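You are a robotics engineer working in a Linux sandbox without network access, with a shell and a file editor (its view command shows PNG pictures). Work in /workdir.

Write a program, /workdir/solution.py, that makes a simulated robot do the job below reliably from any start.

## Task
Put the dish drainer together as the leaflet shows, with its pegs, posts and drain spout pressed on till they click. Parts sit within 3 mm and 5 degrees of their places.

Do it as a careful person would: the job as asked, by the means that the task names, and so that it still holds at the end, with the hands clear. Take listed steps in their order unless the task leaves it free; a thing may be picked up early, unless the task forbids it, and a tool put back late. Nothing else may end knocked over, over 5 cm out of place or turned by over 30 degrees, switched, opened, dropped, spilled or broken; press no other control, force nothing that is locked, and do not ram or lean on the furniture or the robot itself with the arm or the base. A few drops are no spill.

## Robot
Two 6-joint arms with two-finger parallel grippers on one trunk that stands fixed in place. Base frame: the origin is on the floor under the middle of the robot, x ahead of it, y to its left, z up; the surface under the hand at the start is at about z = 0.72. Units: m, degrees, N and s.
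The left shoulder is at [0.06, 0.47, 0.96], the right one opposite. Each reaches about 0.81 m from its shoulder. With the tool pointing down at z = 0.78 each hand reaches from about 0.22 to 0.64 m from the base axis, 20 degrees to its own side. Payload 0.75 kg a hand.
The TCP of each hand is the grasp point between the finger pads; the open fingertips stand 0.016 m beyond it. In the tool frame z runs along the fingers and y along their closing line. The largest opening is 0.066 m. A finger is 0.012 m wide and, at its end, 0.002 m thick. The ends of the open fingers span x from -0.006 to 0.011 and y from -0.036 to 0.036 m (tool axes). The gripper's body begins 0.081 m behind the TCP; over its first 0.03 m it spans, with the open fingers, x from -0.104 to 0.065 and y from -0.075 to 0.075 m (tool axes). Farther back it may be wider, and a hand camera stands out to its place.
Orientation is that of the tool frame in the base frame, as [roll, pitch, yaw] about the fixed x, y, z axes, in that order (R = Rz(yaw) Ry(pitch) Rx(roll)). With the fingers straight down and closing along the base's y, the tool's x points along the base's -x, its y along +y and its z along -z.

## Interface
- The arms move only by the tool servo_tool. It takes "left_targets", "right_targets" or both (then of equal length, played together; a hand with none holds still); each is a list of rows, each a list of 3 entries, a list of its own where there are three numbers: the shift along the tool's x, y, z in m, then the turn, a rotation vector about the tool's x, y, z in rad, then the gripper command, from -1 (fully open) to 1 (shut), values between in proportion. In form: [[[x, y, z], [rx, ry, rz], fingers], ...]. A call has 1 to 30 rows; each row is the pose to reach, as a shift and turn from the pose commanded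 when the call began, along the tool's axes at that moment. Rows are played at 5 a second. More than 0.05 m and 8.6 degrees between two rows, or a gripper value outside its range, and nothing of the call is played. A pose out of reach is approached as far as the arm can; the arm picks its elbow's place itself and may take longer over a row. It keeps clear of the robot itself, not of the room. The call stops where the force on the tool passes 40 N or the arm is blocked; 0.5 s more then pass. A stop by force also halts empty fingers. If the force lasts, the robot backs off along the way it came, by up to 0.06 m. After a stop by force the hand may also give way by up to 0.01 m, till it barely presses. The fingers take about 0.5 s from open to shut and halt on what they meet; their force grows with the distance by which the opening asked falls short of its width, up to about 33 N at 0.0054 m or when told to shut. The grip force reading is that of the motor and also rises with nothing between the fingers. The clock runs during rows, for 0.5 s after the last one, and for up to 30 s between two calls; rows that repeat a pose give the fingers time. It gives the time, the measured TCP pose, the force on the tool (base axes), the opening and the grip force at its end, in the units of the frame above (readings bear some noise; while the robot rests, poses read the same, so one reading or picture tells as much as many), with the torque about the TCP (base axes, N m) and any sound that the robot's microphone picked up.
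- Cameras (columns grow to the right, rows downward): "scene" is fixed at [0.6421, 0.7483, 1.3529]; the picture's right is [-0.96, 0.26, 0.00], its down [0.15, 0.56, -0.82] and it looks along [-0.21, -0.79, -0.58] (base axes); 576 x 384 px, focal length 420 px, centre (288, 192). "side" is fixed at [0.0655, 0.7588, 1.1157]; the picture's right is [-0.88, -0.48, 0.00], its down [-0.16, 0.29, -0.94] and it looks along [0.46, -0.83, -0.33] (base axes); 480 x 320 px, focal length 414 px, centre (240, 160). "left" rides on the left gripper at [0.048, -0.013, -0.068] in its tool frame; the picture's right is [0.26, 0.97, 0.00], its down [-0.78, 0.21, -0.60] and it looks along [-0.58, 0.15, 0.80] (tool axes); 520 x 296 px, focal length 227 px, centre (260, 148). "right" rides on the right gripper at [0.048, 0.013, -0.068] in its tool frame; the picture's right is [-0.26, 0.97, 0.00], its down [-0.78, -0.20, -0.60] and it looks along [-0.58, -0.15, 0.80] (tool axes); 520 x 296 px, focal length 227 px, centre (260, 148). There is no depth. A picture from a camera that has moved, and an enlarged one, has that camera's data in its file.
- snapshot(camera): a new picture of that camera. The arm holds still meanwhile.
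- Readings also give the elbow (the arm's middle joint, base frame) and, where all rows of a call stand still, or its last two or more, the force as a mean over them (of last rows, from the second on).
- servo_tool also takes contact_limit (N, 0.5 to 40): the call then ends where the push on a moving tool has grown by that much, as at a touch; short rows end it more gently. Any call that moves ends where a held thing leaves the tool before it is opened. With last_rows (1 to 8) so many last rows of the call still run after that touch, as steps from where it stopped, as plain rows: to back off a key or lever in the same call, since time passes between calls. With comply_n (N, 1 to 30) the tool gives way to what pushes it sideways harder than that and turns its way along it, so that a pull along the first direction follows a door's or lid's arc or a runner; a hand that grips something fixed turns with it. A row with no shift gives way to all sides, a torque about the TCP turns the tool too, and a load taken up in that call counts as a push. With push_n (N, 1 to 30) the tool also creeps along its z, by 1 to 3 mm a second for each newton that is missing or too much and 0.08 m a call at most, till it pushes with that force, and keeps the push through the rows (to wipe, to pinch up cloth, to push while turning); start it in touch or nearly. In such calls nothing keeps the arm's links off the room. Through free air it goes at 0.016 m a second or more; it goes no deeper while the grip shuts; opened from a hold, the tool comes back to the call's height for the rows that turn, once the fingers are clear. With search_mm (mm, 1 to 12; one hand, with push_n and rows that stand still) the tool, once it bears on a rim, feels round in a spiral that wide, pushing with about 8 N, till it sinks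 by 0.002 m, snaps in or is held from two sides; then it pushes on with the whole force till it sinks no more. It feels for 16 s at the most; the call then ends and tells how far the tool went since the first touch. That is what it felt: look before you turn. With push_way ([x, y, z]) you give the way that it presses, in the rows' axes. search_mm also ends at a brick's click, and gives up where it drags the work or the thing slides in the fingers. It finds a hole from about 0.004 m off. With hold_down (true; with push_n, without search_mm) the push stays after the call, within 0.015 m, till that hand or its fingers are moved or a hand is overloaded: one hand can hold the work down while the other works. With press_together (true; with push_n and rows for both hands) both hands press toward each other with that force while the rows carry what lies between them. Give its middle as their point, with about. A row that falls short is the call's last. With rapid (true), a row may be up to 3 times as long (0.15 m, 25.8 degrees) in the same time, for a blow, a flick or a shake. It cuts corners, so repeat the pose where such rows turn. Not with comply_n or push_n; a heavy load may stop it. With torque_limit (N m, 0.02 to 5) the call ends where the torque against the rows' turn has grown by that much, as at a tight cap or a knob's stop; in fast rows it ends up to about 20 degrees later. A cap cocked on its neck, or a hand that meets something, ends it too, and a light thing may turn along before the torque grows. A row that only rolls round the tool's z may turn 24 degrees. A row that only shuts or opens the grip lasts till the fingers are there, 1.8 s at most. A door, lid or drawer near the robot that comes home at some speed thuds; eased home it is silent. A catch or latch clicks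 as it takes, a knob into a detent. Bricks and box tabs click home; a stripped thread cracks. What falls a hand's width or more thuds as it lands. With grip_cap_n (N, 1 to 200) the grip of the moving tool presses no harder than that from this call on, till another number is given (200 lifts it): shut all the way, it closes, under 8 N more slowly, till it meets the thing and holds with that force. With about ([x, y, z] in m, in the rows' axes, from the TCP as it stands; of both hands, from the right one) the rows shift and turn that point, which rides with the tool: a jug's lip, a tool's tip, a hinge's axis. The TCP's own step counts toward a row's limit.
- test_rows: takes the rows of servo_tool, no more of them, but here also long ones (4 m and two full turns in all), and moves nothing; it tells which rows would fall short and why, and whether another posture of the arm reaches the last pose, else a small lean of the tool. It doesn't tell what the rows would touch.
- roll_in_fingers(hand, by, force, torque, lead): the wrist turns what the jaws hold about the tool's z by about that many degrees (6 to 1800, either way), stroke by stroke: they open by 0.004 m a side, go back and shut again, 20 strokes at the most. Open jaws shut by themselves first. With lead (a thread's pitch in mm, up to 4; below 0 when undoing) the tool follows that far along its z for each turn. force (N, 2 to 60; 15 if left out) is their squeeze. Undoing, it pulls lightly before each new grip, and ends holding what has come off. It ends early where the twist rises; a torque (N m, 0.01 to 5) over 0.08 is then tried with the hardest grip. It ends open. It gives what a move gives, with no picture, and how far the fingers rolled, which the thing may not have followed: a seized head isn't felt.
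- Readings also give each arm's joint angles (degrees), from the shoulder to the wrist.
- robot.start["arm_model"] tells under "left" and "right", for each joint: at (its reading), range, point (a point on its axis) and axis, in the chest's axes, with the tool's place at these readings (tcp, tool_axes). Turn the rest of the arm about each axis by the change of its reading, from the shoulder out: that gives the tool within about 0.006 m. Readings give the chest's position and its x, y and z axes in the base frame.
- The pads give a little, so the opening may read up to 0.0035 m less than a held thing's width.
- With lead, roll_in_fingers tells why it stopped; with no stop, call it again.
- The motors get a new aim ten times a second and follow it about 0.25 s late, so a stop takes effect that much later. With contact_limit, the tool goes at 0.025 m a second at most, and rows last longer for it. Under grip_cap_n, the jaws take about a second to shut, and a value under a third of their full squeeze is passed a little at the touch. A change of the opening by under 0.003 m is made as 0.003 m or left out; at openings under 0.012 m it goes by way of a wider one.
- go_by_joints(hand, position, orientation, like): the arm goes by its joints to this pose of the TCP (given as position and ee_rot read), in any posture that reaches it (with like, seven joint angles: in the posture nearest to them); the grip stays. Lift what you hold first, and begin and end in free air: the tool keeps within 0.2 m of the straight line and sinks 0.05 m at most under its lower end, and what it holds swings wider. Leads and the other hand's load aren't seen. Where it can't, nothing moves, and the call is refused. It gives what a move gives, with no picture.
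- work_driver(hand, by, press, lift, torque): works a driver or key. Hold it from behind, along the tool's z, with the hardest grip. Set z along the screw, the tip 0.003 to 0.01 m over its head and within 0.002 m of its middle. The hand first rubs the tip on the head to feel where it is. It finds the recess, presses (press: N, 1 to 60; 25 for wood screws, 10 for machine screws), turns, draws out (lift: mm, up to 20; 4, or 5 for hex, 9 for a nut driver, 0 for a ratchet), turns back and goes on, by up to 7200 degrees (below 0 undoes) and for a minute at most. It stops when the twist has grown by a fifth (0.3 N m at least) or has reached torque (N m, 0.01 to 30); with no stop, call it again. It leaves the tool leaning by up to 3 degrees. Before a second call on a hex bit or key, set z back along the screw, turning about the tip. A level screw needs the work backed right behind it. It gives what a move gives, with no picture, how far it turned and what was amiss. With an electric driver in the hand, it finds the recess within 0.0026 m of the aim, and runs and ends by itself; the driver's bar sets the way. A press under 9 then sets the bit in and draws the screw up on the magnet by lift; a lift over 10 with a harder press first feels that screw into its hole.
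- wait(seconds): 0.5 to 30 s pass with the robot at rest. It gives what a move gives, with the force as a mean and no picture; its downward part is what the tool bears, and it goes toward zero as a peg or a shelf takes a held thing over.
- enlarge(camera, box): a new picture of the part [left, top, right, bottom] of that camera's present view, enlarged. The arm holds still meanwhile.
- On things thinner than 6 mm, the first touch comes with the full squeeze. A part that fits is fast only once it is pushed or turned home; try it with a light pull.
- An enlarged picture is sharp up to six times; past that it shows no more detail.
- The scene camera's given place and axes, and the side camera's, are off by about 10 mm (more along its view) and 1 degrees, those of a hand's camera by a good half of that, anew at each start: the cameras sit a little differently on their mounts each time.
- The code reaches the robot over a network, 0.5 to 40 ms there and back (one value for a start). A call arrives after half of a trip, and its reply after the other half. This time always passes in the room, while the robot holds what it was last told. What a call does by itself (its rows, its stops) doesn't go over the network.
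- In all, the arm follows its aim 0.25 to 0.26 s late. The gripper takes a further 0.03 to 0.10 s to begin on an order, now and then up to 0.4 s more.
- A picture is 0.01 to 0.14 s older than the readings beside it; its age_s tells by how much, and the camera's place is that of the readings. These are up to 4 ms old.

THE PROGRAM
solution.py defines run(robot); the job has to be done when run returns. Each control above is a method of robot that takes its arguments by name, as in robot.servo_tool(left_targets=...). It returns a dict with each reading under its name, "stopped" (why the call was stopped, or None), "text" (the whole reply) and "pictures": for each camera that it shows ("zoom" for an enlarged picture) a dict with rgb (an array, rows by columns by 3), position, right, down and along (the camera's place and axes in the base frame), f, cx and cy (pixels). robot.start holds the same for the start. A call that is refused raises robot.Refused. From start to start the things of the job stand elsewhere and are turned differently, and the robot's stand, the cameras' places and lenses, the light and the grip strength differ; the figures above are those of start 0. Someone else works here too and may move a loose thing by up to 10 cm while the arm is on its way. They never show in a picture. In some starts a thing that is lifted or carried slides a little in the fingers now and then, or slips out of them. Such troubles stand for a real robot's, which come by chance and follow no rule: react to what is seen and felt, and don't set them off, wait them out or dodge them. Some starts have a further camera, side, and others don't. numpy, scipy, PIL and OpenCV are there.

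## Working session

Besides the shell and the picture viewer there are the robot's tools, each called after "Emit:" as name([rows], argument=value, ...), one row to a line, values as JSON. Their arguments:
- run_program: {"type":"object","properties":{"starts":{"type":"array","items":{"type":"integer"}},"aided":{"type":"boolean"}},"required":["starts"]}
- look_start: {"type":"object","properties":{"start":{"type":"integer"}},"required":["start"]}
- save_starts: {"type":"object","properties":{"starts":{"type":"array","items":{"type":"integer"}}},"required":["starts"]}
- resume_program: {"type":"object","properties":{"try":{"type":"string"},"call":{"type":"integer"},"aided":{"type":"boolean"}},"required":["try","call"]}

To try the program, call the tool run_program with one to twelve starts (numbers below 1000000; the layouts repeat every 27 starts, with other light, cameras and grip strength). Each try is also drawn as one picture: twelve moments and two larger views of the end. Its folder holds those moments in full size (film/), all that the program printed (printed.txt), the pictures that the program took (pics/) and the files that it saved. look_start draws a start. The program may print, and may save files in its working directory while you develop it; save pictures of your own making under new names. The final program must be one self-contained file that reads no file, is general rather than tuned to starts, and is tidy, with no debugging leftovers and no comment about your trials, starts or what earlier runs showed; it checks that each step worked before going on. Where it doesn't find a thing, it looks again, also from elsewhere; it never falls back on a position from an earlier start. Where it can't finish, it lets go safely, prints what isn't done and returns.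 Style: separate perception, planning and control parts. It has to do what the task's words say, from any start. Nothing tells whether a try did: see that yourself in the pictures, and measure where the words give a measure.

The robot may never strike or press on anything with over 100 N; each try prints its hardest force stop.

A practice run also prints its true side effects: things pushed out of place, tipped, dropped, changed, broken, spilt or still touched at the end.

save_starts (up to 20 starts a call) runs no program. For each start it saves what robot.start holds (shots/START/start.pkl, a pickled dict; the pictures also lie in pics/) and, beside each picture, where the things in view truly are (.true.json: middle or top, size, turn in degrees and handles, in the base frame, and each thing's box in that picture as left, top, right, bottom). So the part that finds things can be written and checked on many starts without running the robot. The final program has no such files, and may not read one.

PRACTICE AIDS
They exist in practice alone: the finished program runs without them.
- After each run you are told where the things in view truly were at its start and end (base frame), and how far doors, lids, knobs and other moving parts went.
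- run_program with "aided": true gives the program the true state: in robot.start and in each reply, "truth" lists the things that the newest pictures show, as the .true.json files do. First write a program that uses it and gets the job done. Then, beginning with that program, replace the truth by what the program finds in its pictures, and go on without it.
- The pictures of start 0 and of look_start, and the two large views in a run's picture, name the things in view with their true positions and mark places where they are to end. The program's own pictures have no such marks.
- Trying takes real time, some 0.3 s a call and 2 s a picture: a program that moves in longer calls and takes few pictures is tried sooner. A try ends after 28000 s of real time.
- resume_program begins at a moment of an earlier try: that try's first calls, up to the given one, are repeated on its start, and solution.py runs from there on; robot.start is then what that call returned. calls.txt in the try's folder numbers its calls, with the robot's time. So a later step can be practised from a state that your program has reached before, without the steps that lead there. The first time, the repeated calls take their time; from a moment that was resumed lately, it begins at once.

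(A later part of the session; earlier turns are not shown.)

Emit:
run_program(starts=[2053,2082,2112,2141,2170,2200,2228,2259,2289,2318,2347,2375])

```text
start 2053: the program ran to its end; ended at 1422 s after 1723 calls; force stops 0; side effects: none; picture: runs/052_start2053/film.png
truly, at the start (base frame, m): plate hoop middle [0.44, 0.43, 0.775], turned -90.0 degrees; plate hoop middle [0.44, 0.398, 0.775], turned -90.0 degrees; plate hoop middle [0.44, 0.366, 0.775], turned -90.0 degrees; plate hoop middle [0.44, 0.334, 0.775], turned -90.0 degrees; cutlery cup middle [0.443, 0.529, 0.757], turned -126.0 degrees; orange divider middle [0.3, 0.43, 0.774], turned -90.0 degrees; side rail middle [0.245, 0.116, 0.726], turned -90.0 degrees; side rail middle [0.528, -0.068, 0.726], turned 91.0 degrees; yellow tumbler peg middle [0.434, -0.168, 0.778], turned -90.0 degrees; yellow tumbler peg middle [0.434, -0.22, 0.778], turned -90.0 degrees; yellow tumbler peg middle [0.434, -0.272, 0.778], turned -90.0 degrees; white corner post middle [0.486, -0.142, 0.772], turned -90.0 degrees; white corner post middle [0.486, -0.194, 0.772], turned -90.0 degrees; white corner post middle [0.486, -0.246, 0.772], turned -90.0 degrees; white corner post middle [0.486, -0.298, 0.772], turned -90.0 degrees; grey drain spout middle [0.593, -0.156, 0.73], turned 37.0 degrees
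truly, at the end (base frame, m): plate hoop middle [0.391, 0.21, 0.783], turned -90.0 degrees; plate hoop middle [0.391, 0.179, 0.783], turned 90.0 degrees; plate hoop middle [0.391, 0.146, 0.783], turned -90.0 degrees; plate hoop middle [0.391, 0.115, 0.783], turned -90.0 degrees; cutlery cup middle [0.426, -0.01, 0.773], turned 90.0 degrees; orange divider middle [0.426, -0.01, 0.786], turned 90.0 degrees; side rail middle [0.302, 0.1, 0.831], turned 90.0 degrees; side rail middle [0.481, 0.101, 0.831], turned 90.0 degrees; yellow tumbler peg middle [0.431, 0.066, 0.791], turned -92.0 degrees; yellow tumbler peg middle [0.351, 0.066, 0.791], turned -76.0 degrees; yellow tumbler peg middle [0.351, -0.008, 0.791], turned 45.0 degrees; white corner post middle [0.482, 0.245, 0.798], turned -166.0 degrees; white corner post middle [0.302, 0.246, 0.798], turned -134.0 degrees; white corner post middle [0.481, -0.045, 0.798], turned -167.0 degrees; white corner post middle [0.301, -0.044, 0.798], turned -167.0 degrees; grey drain spout middle [0.346, -0.089, 0.743], turned 180.0 degrees
Trying again: the fingers missed the post
Trying again: the fingers missed the post
The drainer is put together.

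start 2082: the program ran to its end; ended at 1435 s after 1676 calls; force stops 0; side effects: none; picture: runs/052_start2082/film.png
truly, at the start (base frame, m): plate hoop middle [0.49, 0.33, 0.775], turned -90.0 degrees; plate hoop middle [0.49, 0.298, 0.775], turned -90.0 degrees; plate hoop middle [0.49, 0.266, 0.775], turned -90.0 degrees; plate hoop middle [0.49, 0.234, 0.775], turned -90.0 degrees; cutlery cup middle [0.59, 0.285, 0.757], turned -110.0 degrees; orange divider middle [0.35, 0.33, 0.774], turned -90.0 degrees; side rail middle [0.295, -0.047, 0.726], turned -94.0 degrees; side rail middle [0.597, -0.02, 0.726], turned -92.0 degrees; yellow tumbler peg middle [0.484, -0.268, 0.778], turned -90.0 degrees; yellow tumbler peg middle [0.484, -0.32, 0.778], turned -90.0 degrees; yellow tumbler peg middle [0.484, -0.372, 0.778], turned -90.0 degrees; white corner post middle [0.536, -0.242, 0.772], turned -90.0 degrees; white corner post middle [0.536, -0.294, 0.772], turned -90.0 degrees; white corner post middle [0.536, -0.346, 0.772], turned -90.0 degrees; white corner post middle [0.536, -0.398, 0.772], turned -90.0 degrees; grey drain spout middle [0.356, -0.36, 0.73], turned -108.0 degrees
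truly, at the end (base frame, m): plate hoop middle [0.44, 0.111, 0.783], turned -90.0 degrees; plate hoop middle [0.44, 0.079, 0.783], turned -90.0 degrees; plate hoop middle [0.44, 0.047, 0.783], turned 90.0 degrees; plate hoop middle [0.44, 0.016, 0.783], turned 90.0 degrees; cutlery cup middle [0.474, -0.109, 0.773], turned 90.0 degrees; orange divider middle [0.474, -0.11, 0.786], turned -90.0 degrees; side rail middle [0.53, 0.001, 0.831], turned -90.0 degrees; side rail middle [0.35, 0.001, 0.831], turned -90.0 degrees; yellow tumbler peg middle [0.48, -0.033, 0.791], turned -75.0 degrees; yellow tumbler peg middle [0.4, -0.033, 0.791], turned -150.0 degrees; yellow tumbler peg middle [0.4, -0.107, 0.792], turned 179.0 degrees; white corner post middle [0.53, 0.146, 0.798], turned -75.0 degrees; white corner post middle [0.35, 0.147, 0.798], turned -91.0 degrees; white corner post middle [0.529, -0.144, 0.798], turned -120.0 degrees; white corner post middle [0.349, -0.143, 0.798], turned 13.0 degrees; grey drain spout middle [0.394, -0.188, 0.743], turned 180.0 degrees
The drainer is put together.

start 2112: the program ran to its end; ended at 1403 s after 1764 calls; force stops 0; side effects: none; picture: runs/052_start2112/film.png
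truly, at the start (base frame, m): plate hoop middle [0.44, 0.38, 0.775], turned -90.0 degrees; plate hoop middle [0.44, 0.348, 0.775], turned -90.0 degrees; plate hoop middle [0.44, 0.316, 0.775], turned -90.0 degrees; plate hoop middle [0.44, 0.284, 0.775], turned -90.0 degrees; cutlery cup middle [0.309, 0.275, 0.757], turned 65.0 degrees; orange divider middle [0.3, 0.38, 0.774], turned -90.0 degrees; side rail middle [0.236, -0.006, 0.726], turned -96.0 degrees; side rail middle [0.537, 0.074, 0.726], turned -91.0 degrees; yellow tumbler peg middle [0.434, -0.218, 0.778], turned -90.0 degrees; yellow tumbler peg middle [0.434, -0.27, 0.778], turned -90.0 degrees; yellow tumbler peg middle [0.434, -0.322, 0.778], turned -90.0 degrees; white corner post middle [0.486, -0.192, 0.772], turned -90.0 degrees; white corner post middle [0.486, -0.244, 0.772], turned -90.0 degrees; white corner post middle [0.486, -0.296, 0.772], turned -90.0 degrees; white corner post middle [0.486, -0.348, 0.772], turned -90.0 degrees; grey drain spout middle [0.396, -0.378, 0.73], turned -107.0 degrees
truly, at the end (base frame, m): plate hoop middle [0.39, 0.16, 0.783], turned 90.0 degrees; plate hoop middle [0.389, 0.129, 0.783], turned 90.0 degrees; plate hoop middle [0.389, 0.097, 0.783], turned 90.0 degrees; plate hoop middle [0.39, 0.065, 0.783], turned 90.0 degrees; cutlery cup middle [0.423, -0.06, 0.773], turned -90.0 degrees; orange divider middle [0.424, -0.06, 0.786], turned 90.0 degrees; side rail middle [0.3, 0.051, 0.831], turned -90.0 degrees; side rail middle [0.48, 0.051, 0.831], turned -90.0 degrees; yellow tumbler peg middle [0.43, 0.017, 0.791], turned -152.0 degrees; yellow tumbler peg middle [0.35, 0.017, 0.791], turned -15.0 degrees; yellow tumbler peg middle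 [0.349, -0.057, 0.791], turned -151.0 degrees; white corner post middle [0.48, 0.196, 0.798], turned -121.0 degrees; white corner post middle [0.3, 0.196, 0.798], turned -92.0 degrees; white corner post middle [0.479, -0.094, 0.798], turned 179.0 degrees; white corner post middle [0.299, -0.094, 0.798], turned 15.0 degrees; grey drain spout middle [0.344, -0.138, 0.743], turned 180.0 degrees
The drainer is put together.

start 2141: the program ran to its end; ended at 1601 s after 1804 calls; force stops 0; side effects: none; picture: runs/052_start2141/film.png
truly, at the start (base frame, m): plate hoop middle [0.44, 0.28, 0.775], turned -90.0 degrees; plate hoop middle [0.44, 0.248, 0.775], turned -90.0 degrees; plate hoop middle [0.44, 0.216, 0.775], turned -90.0 degrees; plate hoop middle [0.44, 0.184, 0.775], turned -90.0 degrees; cutlery cup middle [0.324, 0.184, 0.757], turned -45.0 degrees; orange divider middle [0.3, 0.28, 0.774], turned -90.0 degrees; side rail middle [0.229, -0.109, 0.726], turned -91.0 degrees; side rail middle [0.531, -0.088, 0.726], turned -92.0 degrees; yellow tumbler peg middle [0.434, -0.318, 0.778], turned -90.0 degrees; yellow tumbler peg middle [0.434, -0.37, 0.778], turned -90.0 degrees; yellow tumbler peg middle [0.434, -0.422, 0.778], turned -90.0 degrees; white corner post middle [0.486, -0.292, 0.772], turned -90.0 degrees; white corner post middle [0.486, -0.344, 0.772], turned -90.0 degrees; white corner post middle [0.486, -0.396, 0.772], turned -90.0 degrees; white corner post middle [0.486, -0.448, 0.772], turned -90.0 degrees; grey drain spout middle [0.347, -0.384, 0.73], turned -107.0 degrees
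truly, at the end (base frame, m): plate hoop middle [0.389, 0.059, 0.783], turned 90.0 degrees; plate hoop middle [0.389, 0.027, 0.783], turned 90.0 degrees; plate hoop middle [0.389, -0.005, 0.783], turned 90.0 degrees; plate hoop middle [0.389, -0.037, 0.783], turned 90.0 degrees; cutlery cup middle [0.422, -0.161, 0.773], turned 90.0 degrees; orange divider middle [0.422, -0.161, 0.786], turned -90.0 degrees; side rail middle [0.229, -0.109, 0.726], turned -91.0 degrees; side rail middle [0.48, -0.05, 0.831], turned -90.0 degrees; yellow tumbler peg middle [0.429, -0.085, 0.791], turned -45.0 degrees; yellow tumbler peg middle [0.349, -0.085, 0.792], turned 30.0 degrees; yellow tumbler peg middle [0.349, -0.159, 0.791], turned 30.0 degrees; white corner post middle [0.479, 0.094, 0.798], turned -109.0 degrees; white corner post middle [0.299, 0.094, 0.798], turned -122.0 degrees; white corner post middle [0.479, -0.196, 0.798], turned 165.0 degrees; white corner post middle [0.299, -0.196, 0.798], turned 15.0 degrees; grey drain spout middle [0.344, -0.24, 0.743], turned -180.0 degrees
Trying again: there is no way to handle the rail
Trying again: there is no way to handle the rail
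Trying again: there is no way to handle the rail
Trying again: there is no way to handle the rail
Trying again: there is no way to handle the rail
Trying again: there is no way to handle the rail
Trying again: there is no way to handle the rail
Trying again: there is no way to handle the rail
Trying again: there is no way to handle the rail
Trying again: there is no way to handle the rail
Not done: rail

start 2170: the program ran to its end; ended at 1474 s after 1782 calls; force stops 0; side effects: none; picture: runs/052_start2170/film.png
truly, at the start (base frame, m): plate hoop middle [0.49, 0.28, 0.775], turned -90.0 degrees; plate hoop middle [0.49, 0.248, 0.775], turned -90.0 degrees; plate hoop middle [0.49, 0.216, 0.775], turned -90.0 degrees; plate hoop middle [0.49, 0.184, 0.775], turned -90.0 degrees; cutlery cup middle [0.341, 0.409, 0.757], turned -4.0 degrees; orange divider middle [0.35, 0.28, 0.774], turned -90.0 degrees; side rail middle [0.29, -0.108, 0.726], turned -93.0 degrees; side rail middle [0.591, -0.232, 0.726], turned -91.0 degrees; yellow tumbler peg middle [0.484, -0.318, 0.778], turned -90.0 degrees; yellow tumbler peg middle [0.484, -0.37, 0.778], turned -90.0 degrees; yellow tumbler peg middle [0.484, -0.422, 0.778], turned -90.0 degrees; white corner post middle [0.536, -0.292, 0.772], turned -90.0 degrees; white corner post middle [0.536, -0.344, 0.772], turned -90.0 degrees; white corner post middle [0.536, -0.396, 0.772], turned -90.0 degrees; white corner post middle [0.536, -0.448, 0.772], turned -90.0 degrees; grey drain spout middle [0.38, -0.312, 0.73], turned -95.0 degrees
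truly, at the end (base frame, m): plate hoop middle [0.439, -0.034, 0.783], turned -90.0 degrees; plate hoop middle [0.439, 0.062, 0.783], turned -90.0 degrees; plate hoop middle [0.44, 0.03, 0.783], turned 90.0 degrees; plate hoop middle [0.44, -0.002, 0.783], turned 90.0 degrees; cutlery cup middle [0.474, -0.158, 0.773], turned 90.0 degrees; orange divider middle [0.475, -0.159, 0.786], turned -90.0 degrees; side rail middle [0.35, -0.048, 0.831], turned -90.0 degrees; side rail middle [0.53, -0.049, 0.831], turned -90.0 degrees; yellow tumbler peg middle [0.48, -0.082, 0.791], turned -165.0 degrees; yellow tumbler peg middle [0.4, -0.082, 0.791], turned -45.0 degrees; yellow tumbler peg middle [0.4, -0.156, 0.791], turned 45.0 degrees; white corner post middle [0.53, 0.097, 0.798], turned -124.0 degrees; white corner post middle [0.35, 0.097, 0.798], turned -151.0 degrees; white corner post middle [0.53, -0.193, 0.798], turned 22.0 degrees; white corner post middle [0.35, -0.193, 0.798], turned -61.0 degrees; grey drain spout middle [0.395, -0.237, 0.743], turned -179.0 degrees
The drainer is put together.

start 2200: the program ran to its end; ended at 1703 s after 2054 calls; force stops 0; side effects: none; picture: runs/052_start2200/film.png
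truly, at the start (base frame, m): plate hoop middle [0.49, 0.33, 0.775], turned -90.0 degrees; plate hoop middle [0.49, 0.298, 0.775], turned -90.0 degrees; plate hoop middle [0.49, 0.266, 0.775], turned -90.0 degrees; plate hoop middle [0.49, 0.234, 0.775], turned -90.0 degrees; cutlery cup middle [0.357, 0.421, 0.757], turned 164.0 degrees; orange divider middle [0.35, 0.33, 0.774], turned -90.0 degrees; side rail middle [0.295, 0.039, 0.726], turned -85.0 degrees; side rail middle [0.586, -0.071, 0.726], turned -90.0 degrees; yellow tumbler peg middle [0.484, -0.268, 0.778], turned -90.0 degrees; yellow tumbler peg middle [0.484, -0.32, 0.778], turned -90.0 degrees; yellow tumbler peg middle [0.484, -0.372, 0.778], turned -90.0 degrees; white corner post middle [0.536, -0.242, 0.772], turned -90.0 degrees; white corner post middle [0.536, -0.294, 0.772], turned -90.0 degrees; white corner post middle [0.536, -0.346, 0.772], turned -90.0 degrees; white corner post middle [0.536, -0.398, 0.772], turned -90.0 degrees; grey drain spout middle [0.659, -0.213, 0.73], turned 55.0 degrees
truly, at the end (base frame, m): plate hoop middle [0.44, 0.11, 0.783], turned -89.0 degrees; plate hoop middle [0.44, 0.078, 0.783], turned -90.0 degrees; plate hoop middle [0.439, 0.047, 0.783], turned 90.0 degrees; plate hoop middle [0.439, 0.014, 0.783], turned 90.0 degrees; cutlery cup middle [0.474, -0.109, 0.773], turned -90.0 degrees; orange divider middle [0.475, -0.109, 0.786], turned -90.0 degrees; side rail middle [0.529, 0.0, 0.831], turned -90.0 degrees; side rail middle [0.349, 0.0, 0.831], turned -90.0 degrees; yellow tumbler peg middle [0.48, -0.034, 0.791], turned 167.0 degrees; yellow tumbler peg middle [0.4, -0.034, 0.791], turned -150.0 degrees; yellow tumbler peg middle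 [0.4, -0.108, 0.791], turned -75.0 degrees; white corner post middle [0.529, 0.145, 0.798], turned -121.0 degrees; white corner post middle [0.349, 0.145, 0.798], turned -79.0 degrees; white corner post middle [0.53, -0.145, 0.798], turned -136.0 degrees; white corner post middle [0.35, -0.145, 0.798], turned -119.0 degrees; grey drain spout middle [0.395, -0.189, 0.743], turned -180.0 degrees
Trying again: the rail isn't where it was
The drainer is put together.

start 2228: the program ran to its end; ended at 1826 s after 2125 calls; force stops 0; side effects: none; picture: runs/052_start2228/film.png
truly, at the start (base frame, m): plate hoop middle [0.59, 0.28, 0.775], turned -90.0 degrees; plate hoop middle [0.59, 0.248, 0.775], turned -90.0 degrees; plate hoop middle [0.59, 0.216, 0.775], turned -90.0 degrees; plate hoop middle [0.59, 0.184, 0.775], turned -90.0 degrees; cutlery cup middle [0.466, 0.191, 0.757], turned -72.0 degrees; orange divider middle [0.45, 0.28, 0.774], turned -90.0 degrees; side rail middle [0.384, -0.047, 0.726], turned -91.0 degrees; side rail middle [0.688, -0.235, 0.726], turned -88.0 degrees; yellow tumbler peg middle [0.584, -0.318, 0.778], turned -90.0 degrees; yellow tumbler peg middle [0.584, -0.37, 0.778], turned -90.0 degrees; yellow tumbler peg middle [0.584, -0.422, 0.778], turned -90.0 degrees; white corner post middle [0.636, -0.292, 0.772], turned -90.0 degrees; white corner post middle [0.636, -0.344, 0.772], turned -90.0 degrees; white corner post middle [0.636, -0.396, 0.772], turned -90.0 degrees; white corner post middle [0.636, -0.448, 0.772], turned -90.0 degrees; grey drain spout middle [0.523, -0.269, 0.73], turned -110.0 degrees
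truly, at the end (base frame, m): plate hoop middle [0.54, -0.036, 0.783], turned -90.0 degrees; plate hoop middle [0.54, -0.004, 0.783], turned -90.0 degrees; plate hoop middle [0.54, 0.028, 0.783], turned -90.0 degrees; plate hoop middle [0.54, 0.061, 0.783], turned -90.0 degrees; cutlery cup middle [0.574, -0.159, 0.773], turned -90.0 degrees; orange divider middle [0.574, -0.159, 0.786], turned -90.0 degrees; side rail middle [0.629, -0.051, 0.831], turned -90.0 degrees; side rail middle [0.45, -0.049, 0.831], turned -90.0 degrees; yellow tumbler peg middle [0.58, -0.084, 0.791], turned -108.0 degrees; yellow tumbler peg middle [0.5, -0.083, 0.791], turned -150.0 degrees; yellow tumbler peg middle [0.499, -0.157, 0.791], turned -90.0 degrees; white corner post middle [0.63, 0.095, 0.798], turned -45.0 degrees; white corner post middle [0.45, 0.096, 0.798], turned -91.0 degrees; white corner post middle [0.629, -0.195, 0.798], turned -133.0 degrees; white corner post middle [0.449, -0.194, 0.798], turned 45.0 degrees; grey drain spout middle [0.494, -0.239, 0.743], turned 0.0 degrees
The drainer is put together.

start 2259: the program ran to its end; ended at 1491 s after 1800 calls; force stops 0; side effects: none; picture: runs/052_start2259/film.png
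truly, at the start (base frame, m): plate hoop middle [0.54, 0.38, 0.775], turned -90.0 degrees; plate hoop middle [0.54, 0.348, 0.775], turned -90.0 degrees; plate hoop middle [0.54, 0.316, 0.775], turned -90.0 degrees; plate hoop middle [0.54, 0.284, 0.775], turned -90.0 degrees; cutlery cup middle [0.333, 0.289, 0.757], turned -173.0 degrees; orange divider middle [0.4, 0.38, 0.774], turned -90.0 degrees; side rail middle [0.318, 0.077, 0.726], turned -83.0 degrees; side rail middle [0.642, 0.081, 0.726], turned -89.0 degrees; yellow tumbler peg middle [0.534, -0.218, 0.778], turned -90.0 degrees; yellow tumbler peg middle [0.534, -0.27, 0.778], turned -90.0 degrees; yellow tumbler peg middle [0.534, -0.322, 0.778], turned -90.0 degrees; white corner post middle [0.586, -0.192, 0.772], turned -90.0 degrees; white corner post middle [0.586, -0.244, 0.772], turned -90.0 degrees; white corner post middle [0.586, -0.296, 0.772], turned -90.0 degrees; white corner post middle [0.586, -0.348, 0.772], turned -90.0 degrees; grey drain spout middle [0.679, -0.299, 0.73], turned -49.0 degrees
truly, at the end (base frame, m): plate hoop middle [0.489, 0.162, 0.783], turned -90.0 degrees; plate hoop middle [0.489, 0.129, 0.783], turned -90.0 degrees; plate hoop middle [0.49, 0.097, 0.783], turned 90.0 degrees; plate hoop middle [0.489, 0.065, 0.783], turned 90.0 degrees; cutlery cup middle [0.524, -0.059, 0.773], turned 90.0 degrees; orange divider middle [0.524, -0.059, 0.786], turned -90.0 degrees; side rail middle [0.579, 0.052, 0.831], turned 90.0 degrees; side rail middle [0.399, 0.051, 0.831], turned -90.0 degrees; yellow tumbler peg middle [0.53, 0.017, 0.791], turned -121.0 degrees; yellow tumbler peg middle [0.45, 0.017, 0.791], turned -105.0 degrees; yellow tumbler peg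 middle [0.45, -0.057, 0.791], turned -105.0 degrees; white corner post middle [0.579, 0.196, 0.798], turned -75.0 degrees; white corner post middle [0.399, 0.196, 0.798], turned -31.0 degrees; white corner post middle [0.58, -0.094, 0.798], turned -147.0 degrees; white corner post middle [0.4, -0.094, 0.798], turned 90.0 degrees; grey drain spout middle [0.445, -0.138, 0.743], turned 0.0 degrees
Trying again: the cup isn't where it was
The drainer is put together.

start 2289: the program ran to its end; ended at 2758 s after 3838 calls; force stops 0; side effects: none; picture: runs/052_start2289/film.png
truly, at the start (base frame, m): plate hoop middle [0.54, 0.38, 0.775], turned -90.0 degrees; plate hoop middle [0.54, 0.348, 0.775], turned -90.0 degrees; plate hoop middle [0.54, 0.316, 0.775], turned -90.0 degrees; plate hoop middle [0.54, 0.284, 0.775], turned -90.0 degrees; cutlery cup middle [0.414, 0.259, 0.757], turned -82.0 degrees; orange divider middle [0.4, 0.38, 0.774], turned -90.0 degrees; side rail middle [0.339, -0.045, 0.726], turned 89.0 degrees; side rail middle [0.631, 0.086, 0.726], turned -89.0 degrees; yellow tumbler peg middle [0.534, -0.218, 0.778], turned -90.0 degrees; yellow tumbler peg middle [0.534, -0.27, 0.778], turned -90.0 degrees; yellow tumbler peg middle [0.534, -0.322, 0.778], turned -90.0 degrees; white corner post middle [0.586, -0.192, 0.772], turned -90.0 degrees; white corner post middle [0.586, -0.244, 0.772], turned -90.0 degrees; white corner post middle [0.586, -0.296, 0.772], turned -90.0 degrees; white corner post middle [0.586, -0.348, 0.772], turned -90.0 degrees; grey drain spout middle [0.446, -0.161, 0.73], turned 19.0 degrees
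truly, at the end (base frame, m): plate hoop middle [0.49, 0.229, 0.783], turned -107.0 degrees; plate hoop middle [0.481, 0.198, 0.783], turned -107.0 degrees; plate hoop middle [0.358, -0.132, 0.725], turned -89.0 degrees; plate hoop middle [0.462, 0.137, 0.783], turned 73.0 degrees; cutlery cup middle [0.458, 0.006, 0.773], turned -107.0 degrees; orange divider middle [0.458, 0.006, 0.786], turned -107.0 degrees; side rail middle [0.154, 0.088, 0.056], turned -62.0 degrees; side rail middle [0.631, 0.086, 0.726], turned -89.0 degrees; yellow tumbler peg middle [0.486, 0.075, 0.791], turned -33.0 degrees; yellow tumbler peg middle [0.409, 0.1, 0.791], turned -18.0 degrees; yellow tumbler peg middle [0.388, 0.029, 0.791], turned 73.0 degrees; white corner post middle [0.586, -0.192, 0.772], turned -90.0 degrees; white corner post middle [0.586, -0.244, 0.772], turned -90.0 degrees; white corner post middle [0.586, -0.296, 0.772], turned -90.0 degrees; white corner post middle [0.586, -0.348, 0.772], turned -90.0 degrees; grey drain spout middle [0.461, -0.331, 0.729], turned -12.0 degrees
Letting go of the spout in its seat: stopped in row 1 (right hand): the arm was blocked; the commanded pose is now the measured one
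Trying again: the spout isn't where it was
Trying again: the hoop doesn't go in
Trying again: the hoop has slid in the fingers
Trying again: the hoop has slid in the fingers
Trying again: no free way for the left arm
Trying again: the hoop isn't where it was
Trying again: the fingers missed the hoop
Trying again: the fingers missed the hoop
Trying again: the fingers missed the hoop
Trying again: the fingers missed the hoop
Trying again: the fingers missed the hoop
Trying again: the fingers missed the hoop
Trying again: the fingers missed the hoop
Trying again: the fingers missed the hoop
Trying again: the fingers missed the hoop
Trying again: the fingers missed the hoop
Trying again: the fingers missed the hoop
Trying again: the fingers missed the hoop
Trying again: the fingers missed the hoop
Trying again: the fingers missed the hoop
Trying again: the fingers missed the hoop
Trying again: the fingers missed the hoop
Trying again: the fingers missed the hoop
Trying again: the hoop has slid in the fingers
Trying again: the right arm fell short
Trying again: the fingers missed the hoop
Trying again: the fingers missed the hoop
Trying again: the fingers missed the hoop
Not done: hoop, hoop, hoop, hoop, spout, post, post, post, post, rail, rail

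start 2318: the program ran to its end; ended at 1695 s after 2115 calls; force stops 0; side effects: none; picture: runs/052_start2318/film.png
truly, at the start (base frame, m): plate hoop middle [0.59, 0.43, 0.775], turned -90.0 degrees; plate hoop middle [0.59, 0.398, 0.775], turned -90.0 degrees; plate hoop middle [0.59, 0.366, 0.775], turned -90.0 degrees; plate hoop middle [0.59, 0.334, 0.775], turned -90.0 degrees; cutlery cup middle [0.466, 0.546, 0.757], turned -169.0 degrees; orange divider middle [0.45, 0.43, 0.774], turned -90.0 degrees; side rail middle [0.382, -0.013, 0.726], turned -87.0 degrees; side rail middle [0.69, 0.153, 0.726], turned -83.0 degrees; yellow tumbler peg middle [0.584, -0.168, 0.778], turned -90.0 degrees; yellow tumbler peg middle [0.584, -0.22, 0.778], turned -90.0 degrees; yellow tumbler peg middle [0.584, -0.272, 0.778], turned -90.0 degrees; white corner post middle [0.636, -0.142, 0.772], turned -90.0 degrees; white corner post middle [0.636, -0.194, 0.772], turned -90.0 degrees; white corner post middle [0.636, -0.246, 0.772], turned -90.0 degrees; white corner post middle [0.636, -0.298, 0.772], turned -90.0 degrees; grey drain spout middle [0.424, -0.253, 0.73], turned -3.0 degrees
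truly, at the end (base frame, m): plate hoop middle [0.542, 0.213, 0.783], turned -90.0 degrees; plate hoop middle [0.543, 0.181, 0.783], turned -90.0 degrees; plate hoop middle [0.542, 0.15, 0.783], turned -90.0 degrees; plate hoop middle [0.542, 0.117, 0.783], turned -90.0 degrees; cutlery cup middle [0.577, -0.006, 0.773], turned -180.0 degrees; orange divider middle [0.577, -0.006, 0.786], turned 90.0 degrees; side rail middle [0.632, 0.104, 0.831], turned -90.0 degrees; side rail middle [0.452, 0.104, 0.831], turned -90.0 degrees; yellow tumbler peg middle [0.582, 0.07, 0.791], turned -46.0 degrees; yellow tumbler peg middle [0.502, 0.07, 0.791], turned -16.0 degrees; yellow tumbler peg middle [0.502, -0.004, 0.791], turned -149.0 degrees; white corner post middle [0.632, 0.249, 0.798], turned 30.0 degrees; white corner post middle [0.633, -0.041, 0.798], turned -88.0 degrees; white corner post middle [0.452, 0.248, 0.798], turned 46.0 degrees; white corner post middle [0.453, -0.042, 0.798], turned -31.0 degrees; grey drain spout middle [0.498, -0.086, 0.743], turned 0.0 degrees
The drainer is put together.

start 2347: the program ran to its end; ended at 1431 s after 1757 calls; force stops 0; side effects: none; picture: runs/052_start2347/film.png
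truly, at the start (base frame, m): plate hoop middle [0.44, 0.28, 0.775], turned -90.0 degrees; plate hoop middle [0.44, 0.248, 0.775], turned -90.0 degrees; plate hoop middle [0.44, 0.216, 0.775], turned -90.0 degrees; plate hoop middle [0.44, 0.184, 0.775], turned -90.0 degrees; cutlery cup middle [0.318, 0.182, 0.757], turned 69.0 degrees; orange divider middle [0.3, 0.28, 0.774], turned -90.0 degrees; side rail middle [0.228, 0.079, 0.726], turned 88.0 degrees; side rail middle [0.535, 0.001, 0.726], turned -91.0 degrees; yellow tumbler peg middle [0.434, -0.318, 0.778], turned -90.0 degrees; yellow tumbler peg middle [0.434, -0.37, 0.778], turned -90.0 degrees; yellow tumbler peg middle [0.434, -0.422, 0.778], turned -90.0 degrees; white corner post middle [0.486, -0.292, 0.772], turned -90.0 degrees; white corner post middle [0.486, -0.344, 0.772], turned -90.0 degrees; white corner post middle [0.486, -0.396, 0.772], turned -90.0 degrees; white corner post middle [0.486, -0.448, 0.772], turned -90.0 degrees; grey drain spout middle [0.365, -0.384, 0.73], turned -138.0 degrees
truly, at the end (base frame, m): plate hoop middle [0.39, 0.062, 0.783], turned 90.0 degrees; plate hoop middle [0.391, 0.029, 0.783], turned -90.0 degrees; plate hoop middle [0.391, -0.002, 0.783], turned 90.0 degrees; plate hoop middle [0.391, -0.034, 0.783], turned 90.0 degrees; cutlery cup middle [0.427, -0.158, 0.773], turned 90.0 degrees; orange divider middle [0.427, -0.158, 0.786], turned 90.0 degrees; side rail middle [0.302, -0.049, 0.831], turned 90.0 degrees; side rail middle [0.481, -0.047, 0.831], turned -89.0 degrees; yellow tumbler peg middle [0.432, -0.082, 0.792], turned -135.0 degrees; yellow tumbler peg middle [0.352, -0.082, 0.791], turned -180.0 degrees; yellow tumbler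 peg middle [0.352, -0.156, 0.791], turned -150.0 degrees; white corner post middle [0.48, 0.098, 0.798], turned -120.0 degrees; white corner post middle [0.3, 0.096, 0.798], turned -121.0 degrees; white corner post middle [0.483, -0.192, 0.798], turned 16.0 degrees; white corner post middle [0.303, -0.194, 0.798], turned -15.0 degrees; grey drain spout middle [0.348, -0.238, 0.743], turned -180.0 degrees
The drainer is put together.

start 2375: the program ran to its end; ended at 2889 s after 3694 calls; force stops 0; side effects: none; picture: runs/052_start2375/film.png
truly, at the start (base frame, m): plate hoop middle [0.54, 0.23, 0.775], turned -90.0 degrees; plate hoop middle [0.54, 0.198, 0.775], turned -90.0 degrees; plate hoop middle [0.54, 0.166, 0.775], turned -90.0 degrees; plate hoop middle [0.54, 0.134, 0.775], turned -90.0 degrees; cutlery cup middle [0.409, 0.122, 0.757], turned 94.0 degrees; orange divider middle [0.4, 0.23, 0.774], turned -90.0 degrees; side rail middle [0.342, -0.235, 0.726], turned 95.0 degrees; side rail middle [0.644, -0.14, 0.726], turned -88.0 degrees; yellow tumbler peg middle [0.534, -0.368, 0.778], turned -90.0 degrees; yellow tumbler peg middle [0.534, -0.42, 0.778], turned -90.0 degrees; yellow tumbler peg middle [0.534, -0.472, 0.778], turned -90.0 degrees; white corner post middle [0.586, -0.342, 0.772], turned -90.0 degrees; white corner post middle [0.586, -0.394, 0.772], turned -90.0 degrees; white corner post middle [0.586, -0.446, 0.772], turned -90.0 degrees; white corner post middle [0.586, -0.498, 0.772], turned -90.0 degrees; grey drain spout middle [0.522, -0.298, 0.73], turned 10.0 degrees
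truly, at the end (base frame, m): plate hoop middle [0.533, 0.141, 0.797], turned -137.0 degrees; plate hoop middle [0.556, 0.163, 0.797], turned -137.0 degrees; plate hoop middle [0.579, 0.185, 0.797], turned -137.0 degrees; plate hoop middle [0.603, 0.207, 0.797], turned -137.0 degrees; cutlery cup middle [0.468, 0.034, 0.787], turned 43.0 degrees; orange divider middle [0.468, 0.033, 0.8], turned -137.0 degrees; side rail middle [0.342, -0.235, 0.726], turned 95.0 degrees; side rail middle [0.652, -0.138, 0.726], turned -88.0 degrees; yellow tumbler peg middle [0.527, 0.081, 0.805], turned -151.0 degrees; yellow tumbler peg middle [0.473, 0.142, 0.805], turned -151.0 degrees; yellow tumbler peg middle [0.419, 0.089, 0.805], turned 163.0 degrees; white corner post middle [0.586, -0.342, 0.772], turned -90.0 degrees; white corner post middle [0.586, -0.394, 0.772], turned -90.0 degrees; white corner post middle [0.586, -0.446, 0.772], turned -90.0 degrees; white corner post middle [0.586, -0.498, 0.772], turned -90.0 degrees; grey drain spout middle [0.461, -0.42, 0.729], turned -10.0 degrees

Trying again: the tray isn't where it was
Trying again: the tray isn't where it was
Trying again: the tray isn't where it was
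Trying again: the tray isn't where it was
Trying again: the tray isn't where it was
Trying again: the tray isn't where it was
Trying again: the tray isn't where it was
Trying again: the tray isn't where it was
Trying again: the tray isn't where it was
Trying again: the tray isn't where it was
Trying again: the tray isn't where it was
Trying again: the tray isn't where it was
Trying again: the tray isn't where it was
Trying again: the tray isn't where it was
Trying again: the tray isn't where it was
Trying again: the tray isn't where it was
Trying again: the tray isn't where it was
Trying again: the tray isn't where it was
Trying again: the tray isn't where it was
Trying again: the tray isn't where it was
Trying again: the tray isn't where it was
Trying again: the tray isn't where it was
Trying again: the tray isn't where it was
Trying again: the tray isn't where it was
Trying again: the tray isn't where it was
Trying again: the tray isn't where it was
Trying again: the tray isn't where it was
Trying again: the tray isn't where it was
Trying again: the tray isn't where it was
Trying again: the tray isn't where it was
Trying again: the tray isn't where it was
Trying again: the tray isn't where it was
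Trying again: the tray isn't where it was
Trying again: the tray isn't where it was
Trying again: the tray isn't where it was
Trying again: the tray isn't where it was
Trying again: the tray isn't where it was
Trying again: the tray isn't where it was
Trying again: the tray isn't where it was
Trying again: the tray isn't where it was
Trying again: the tray isn't where it was
Trying again: the tray isn't where it was
Trying again: the tray isn't where it was
Trying again: the tray isn't where it was
Trying again: the tray isn't where it was
Trying again: the tray isn't where it was
Trying again: the tray isn't where it was
Trying again: the tray isn't where it was
Trying again: the tray isn't where it was
Trying again: the tray isn't where it was
Trying again: the tray isn't where it was
Trying again: the tray isn't where it was
Trying again: the tray isn't where it was
Trying again: the tray isn't where it was
Trying again: the tray isn't where it was
Trying again: the tray isn't where it was
Trying again: the tray isn't where it was
Not done: hoop, hoop, hoop, hoop, peg, peg, peg, cup, divider, spout, post, post, post, post, rail, rail
```

```bash
cd /workdir && ls runs/052_start2289 runs/052_start2289/film | head -40; ls runs/052_start2289/pics | wc -l; head -5 runs/052_start2289/calls.txt; grep -n -i -E "block|stopp" runs/052_start2289/calls.txt | head -20;  grep -n -i -E "block|stopp" runs/052_start2375/calls.txt | head
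```

```text
runs/052_start2289:
calls.txt
film
film.png
pics
printed.txt
solution.py

runs/052_start2289/film:
00_0s.png
01_51s.png
02_153s.png
03_252s.png
04_392s.png
05_604s.png
06_922s.png
07_1135s.png
08_1405s.png
09_1738s.png
10_2377s.png
11_2758s.png
5144
1 0.8 s go_by_joints
2 1.5 s go_by_joints
3 4.9 s servo_tool
4 11.3 s servo_tool
5 11.3 s enlarge
```

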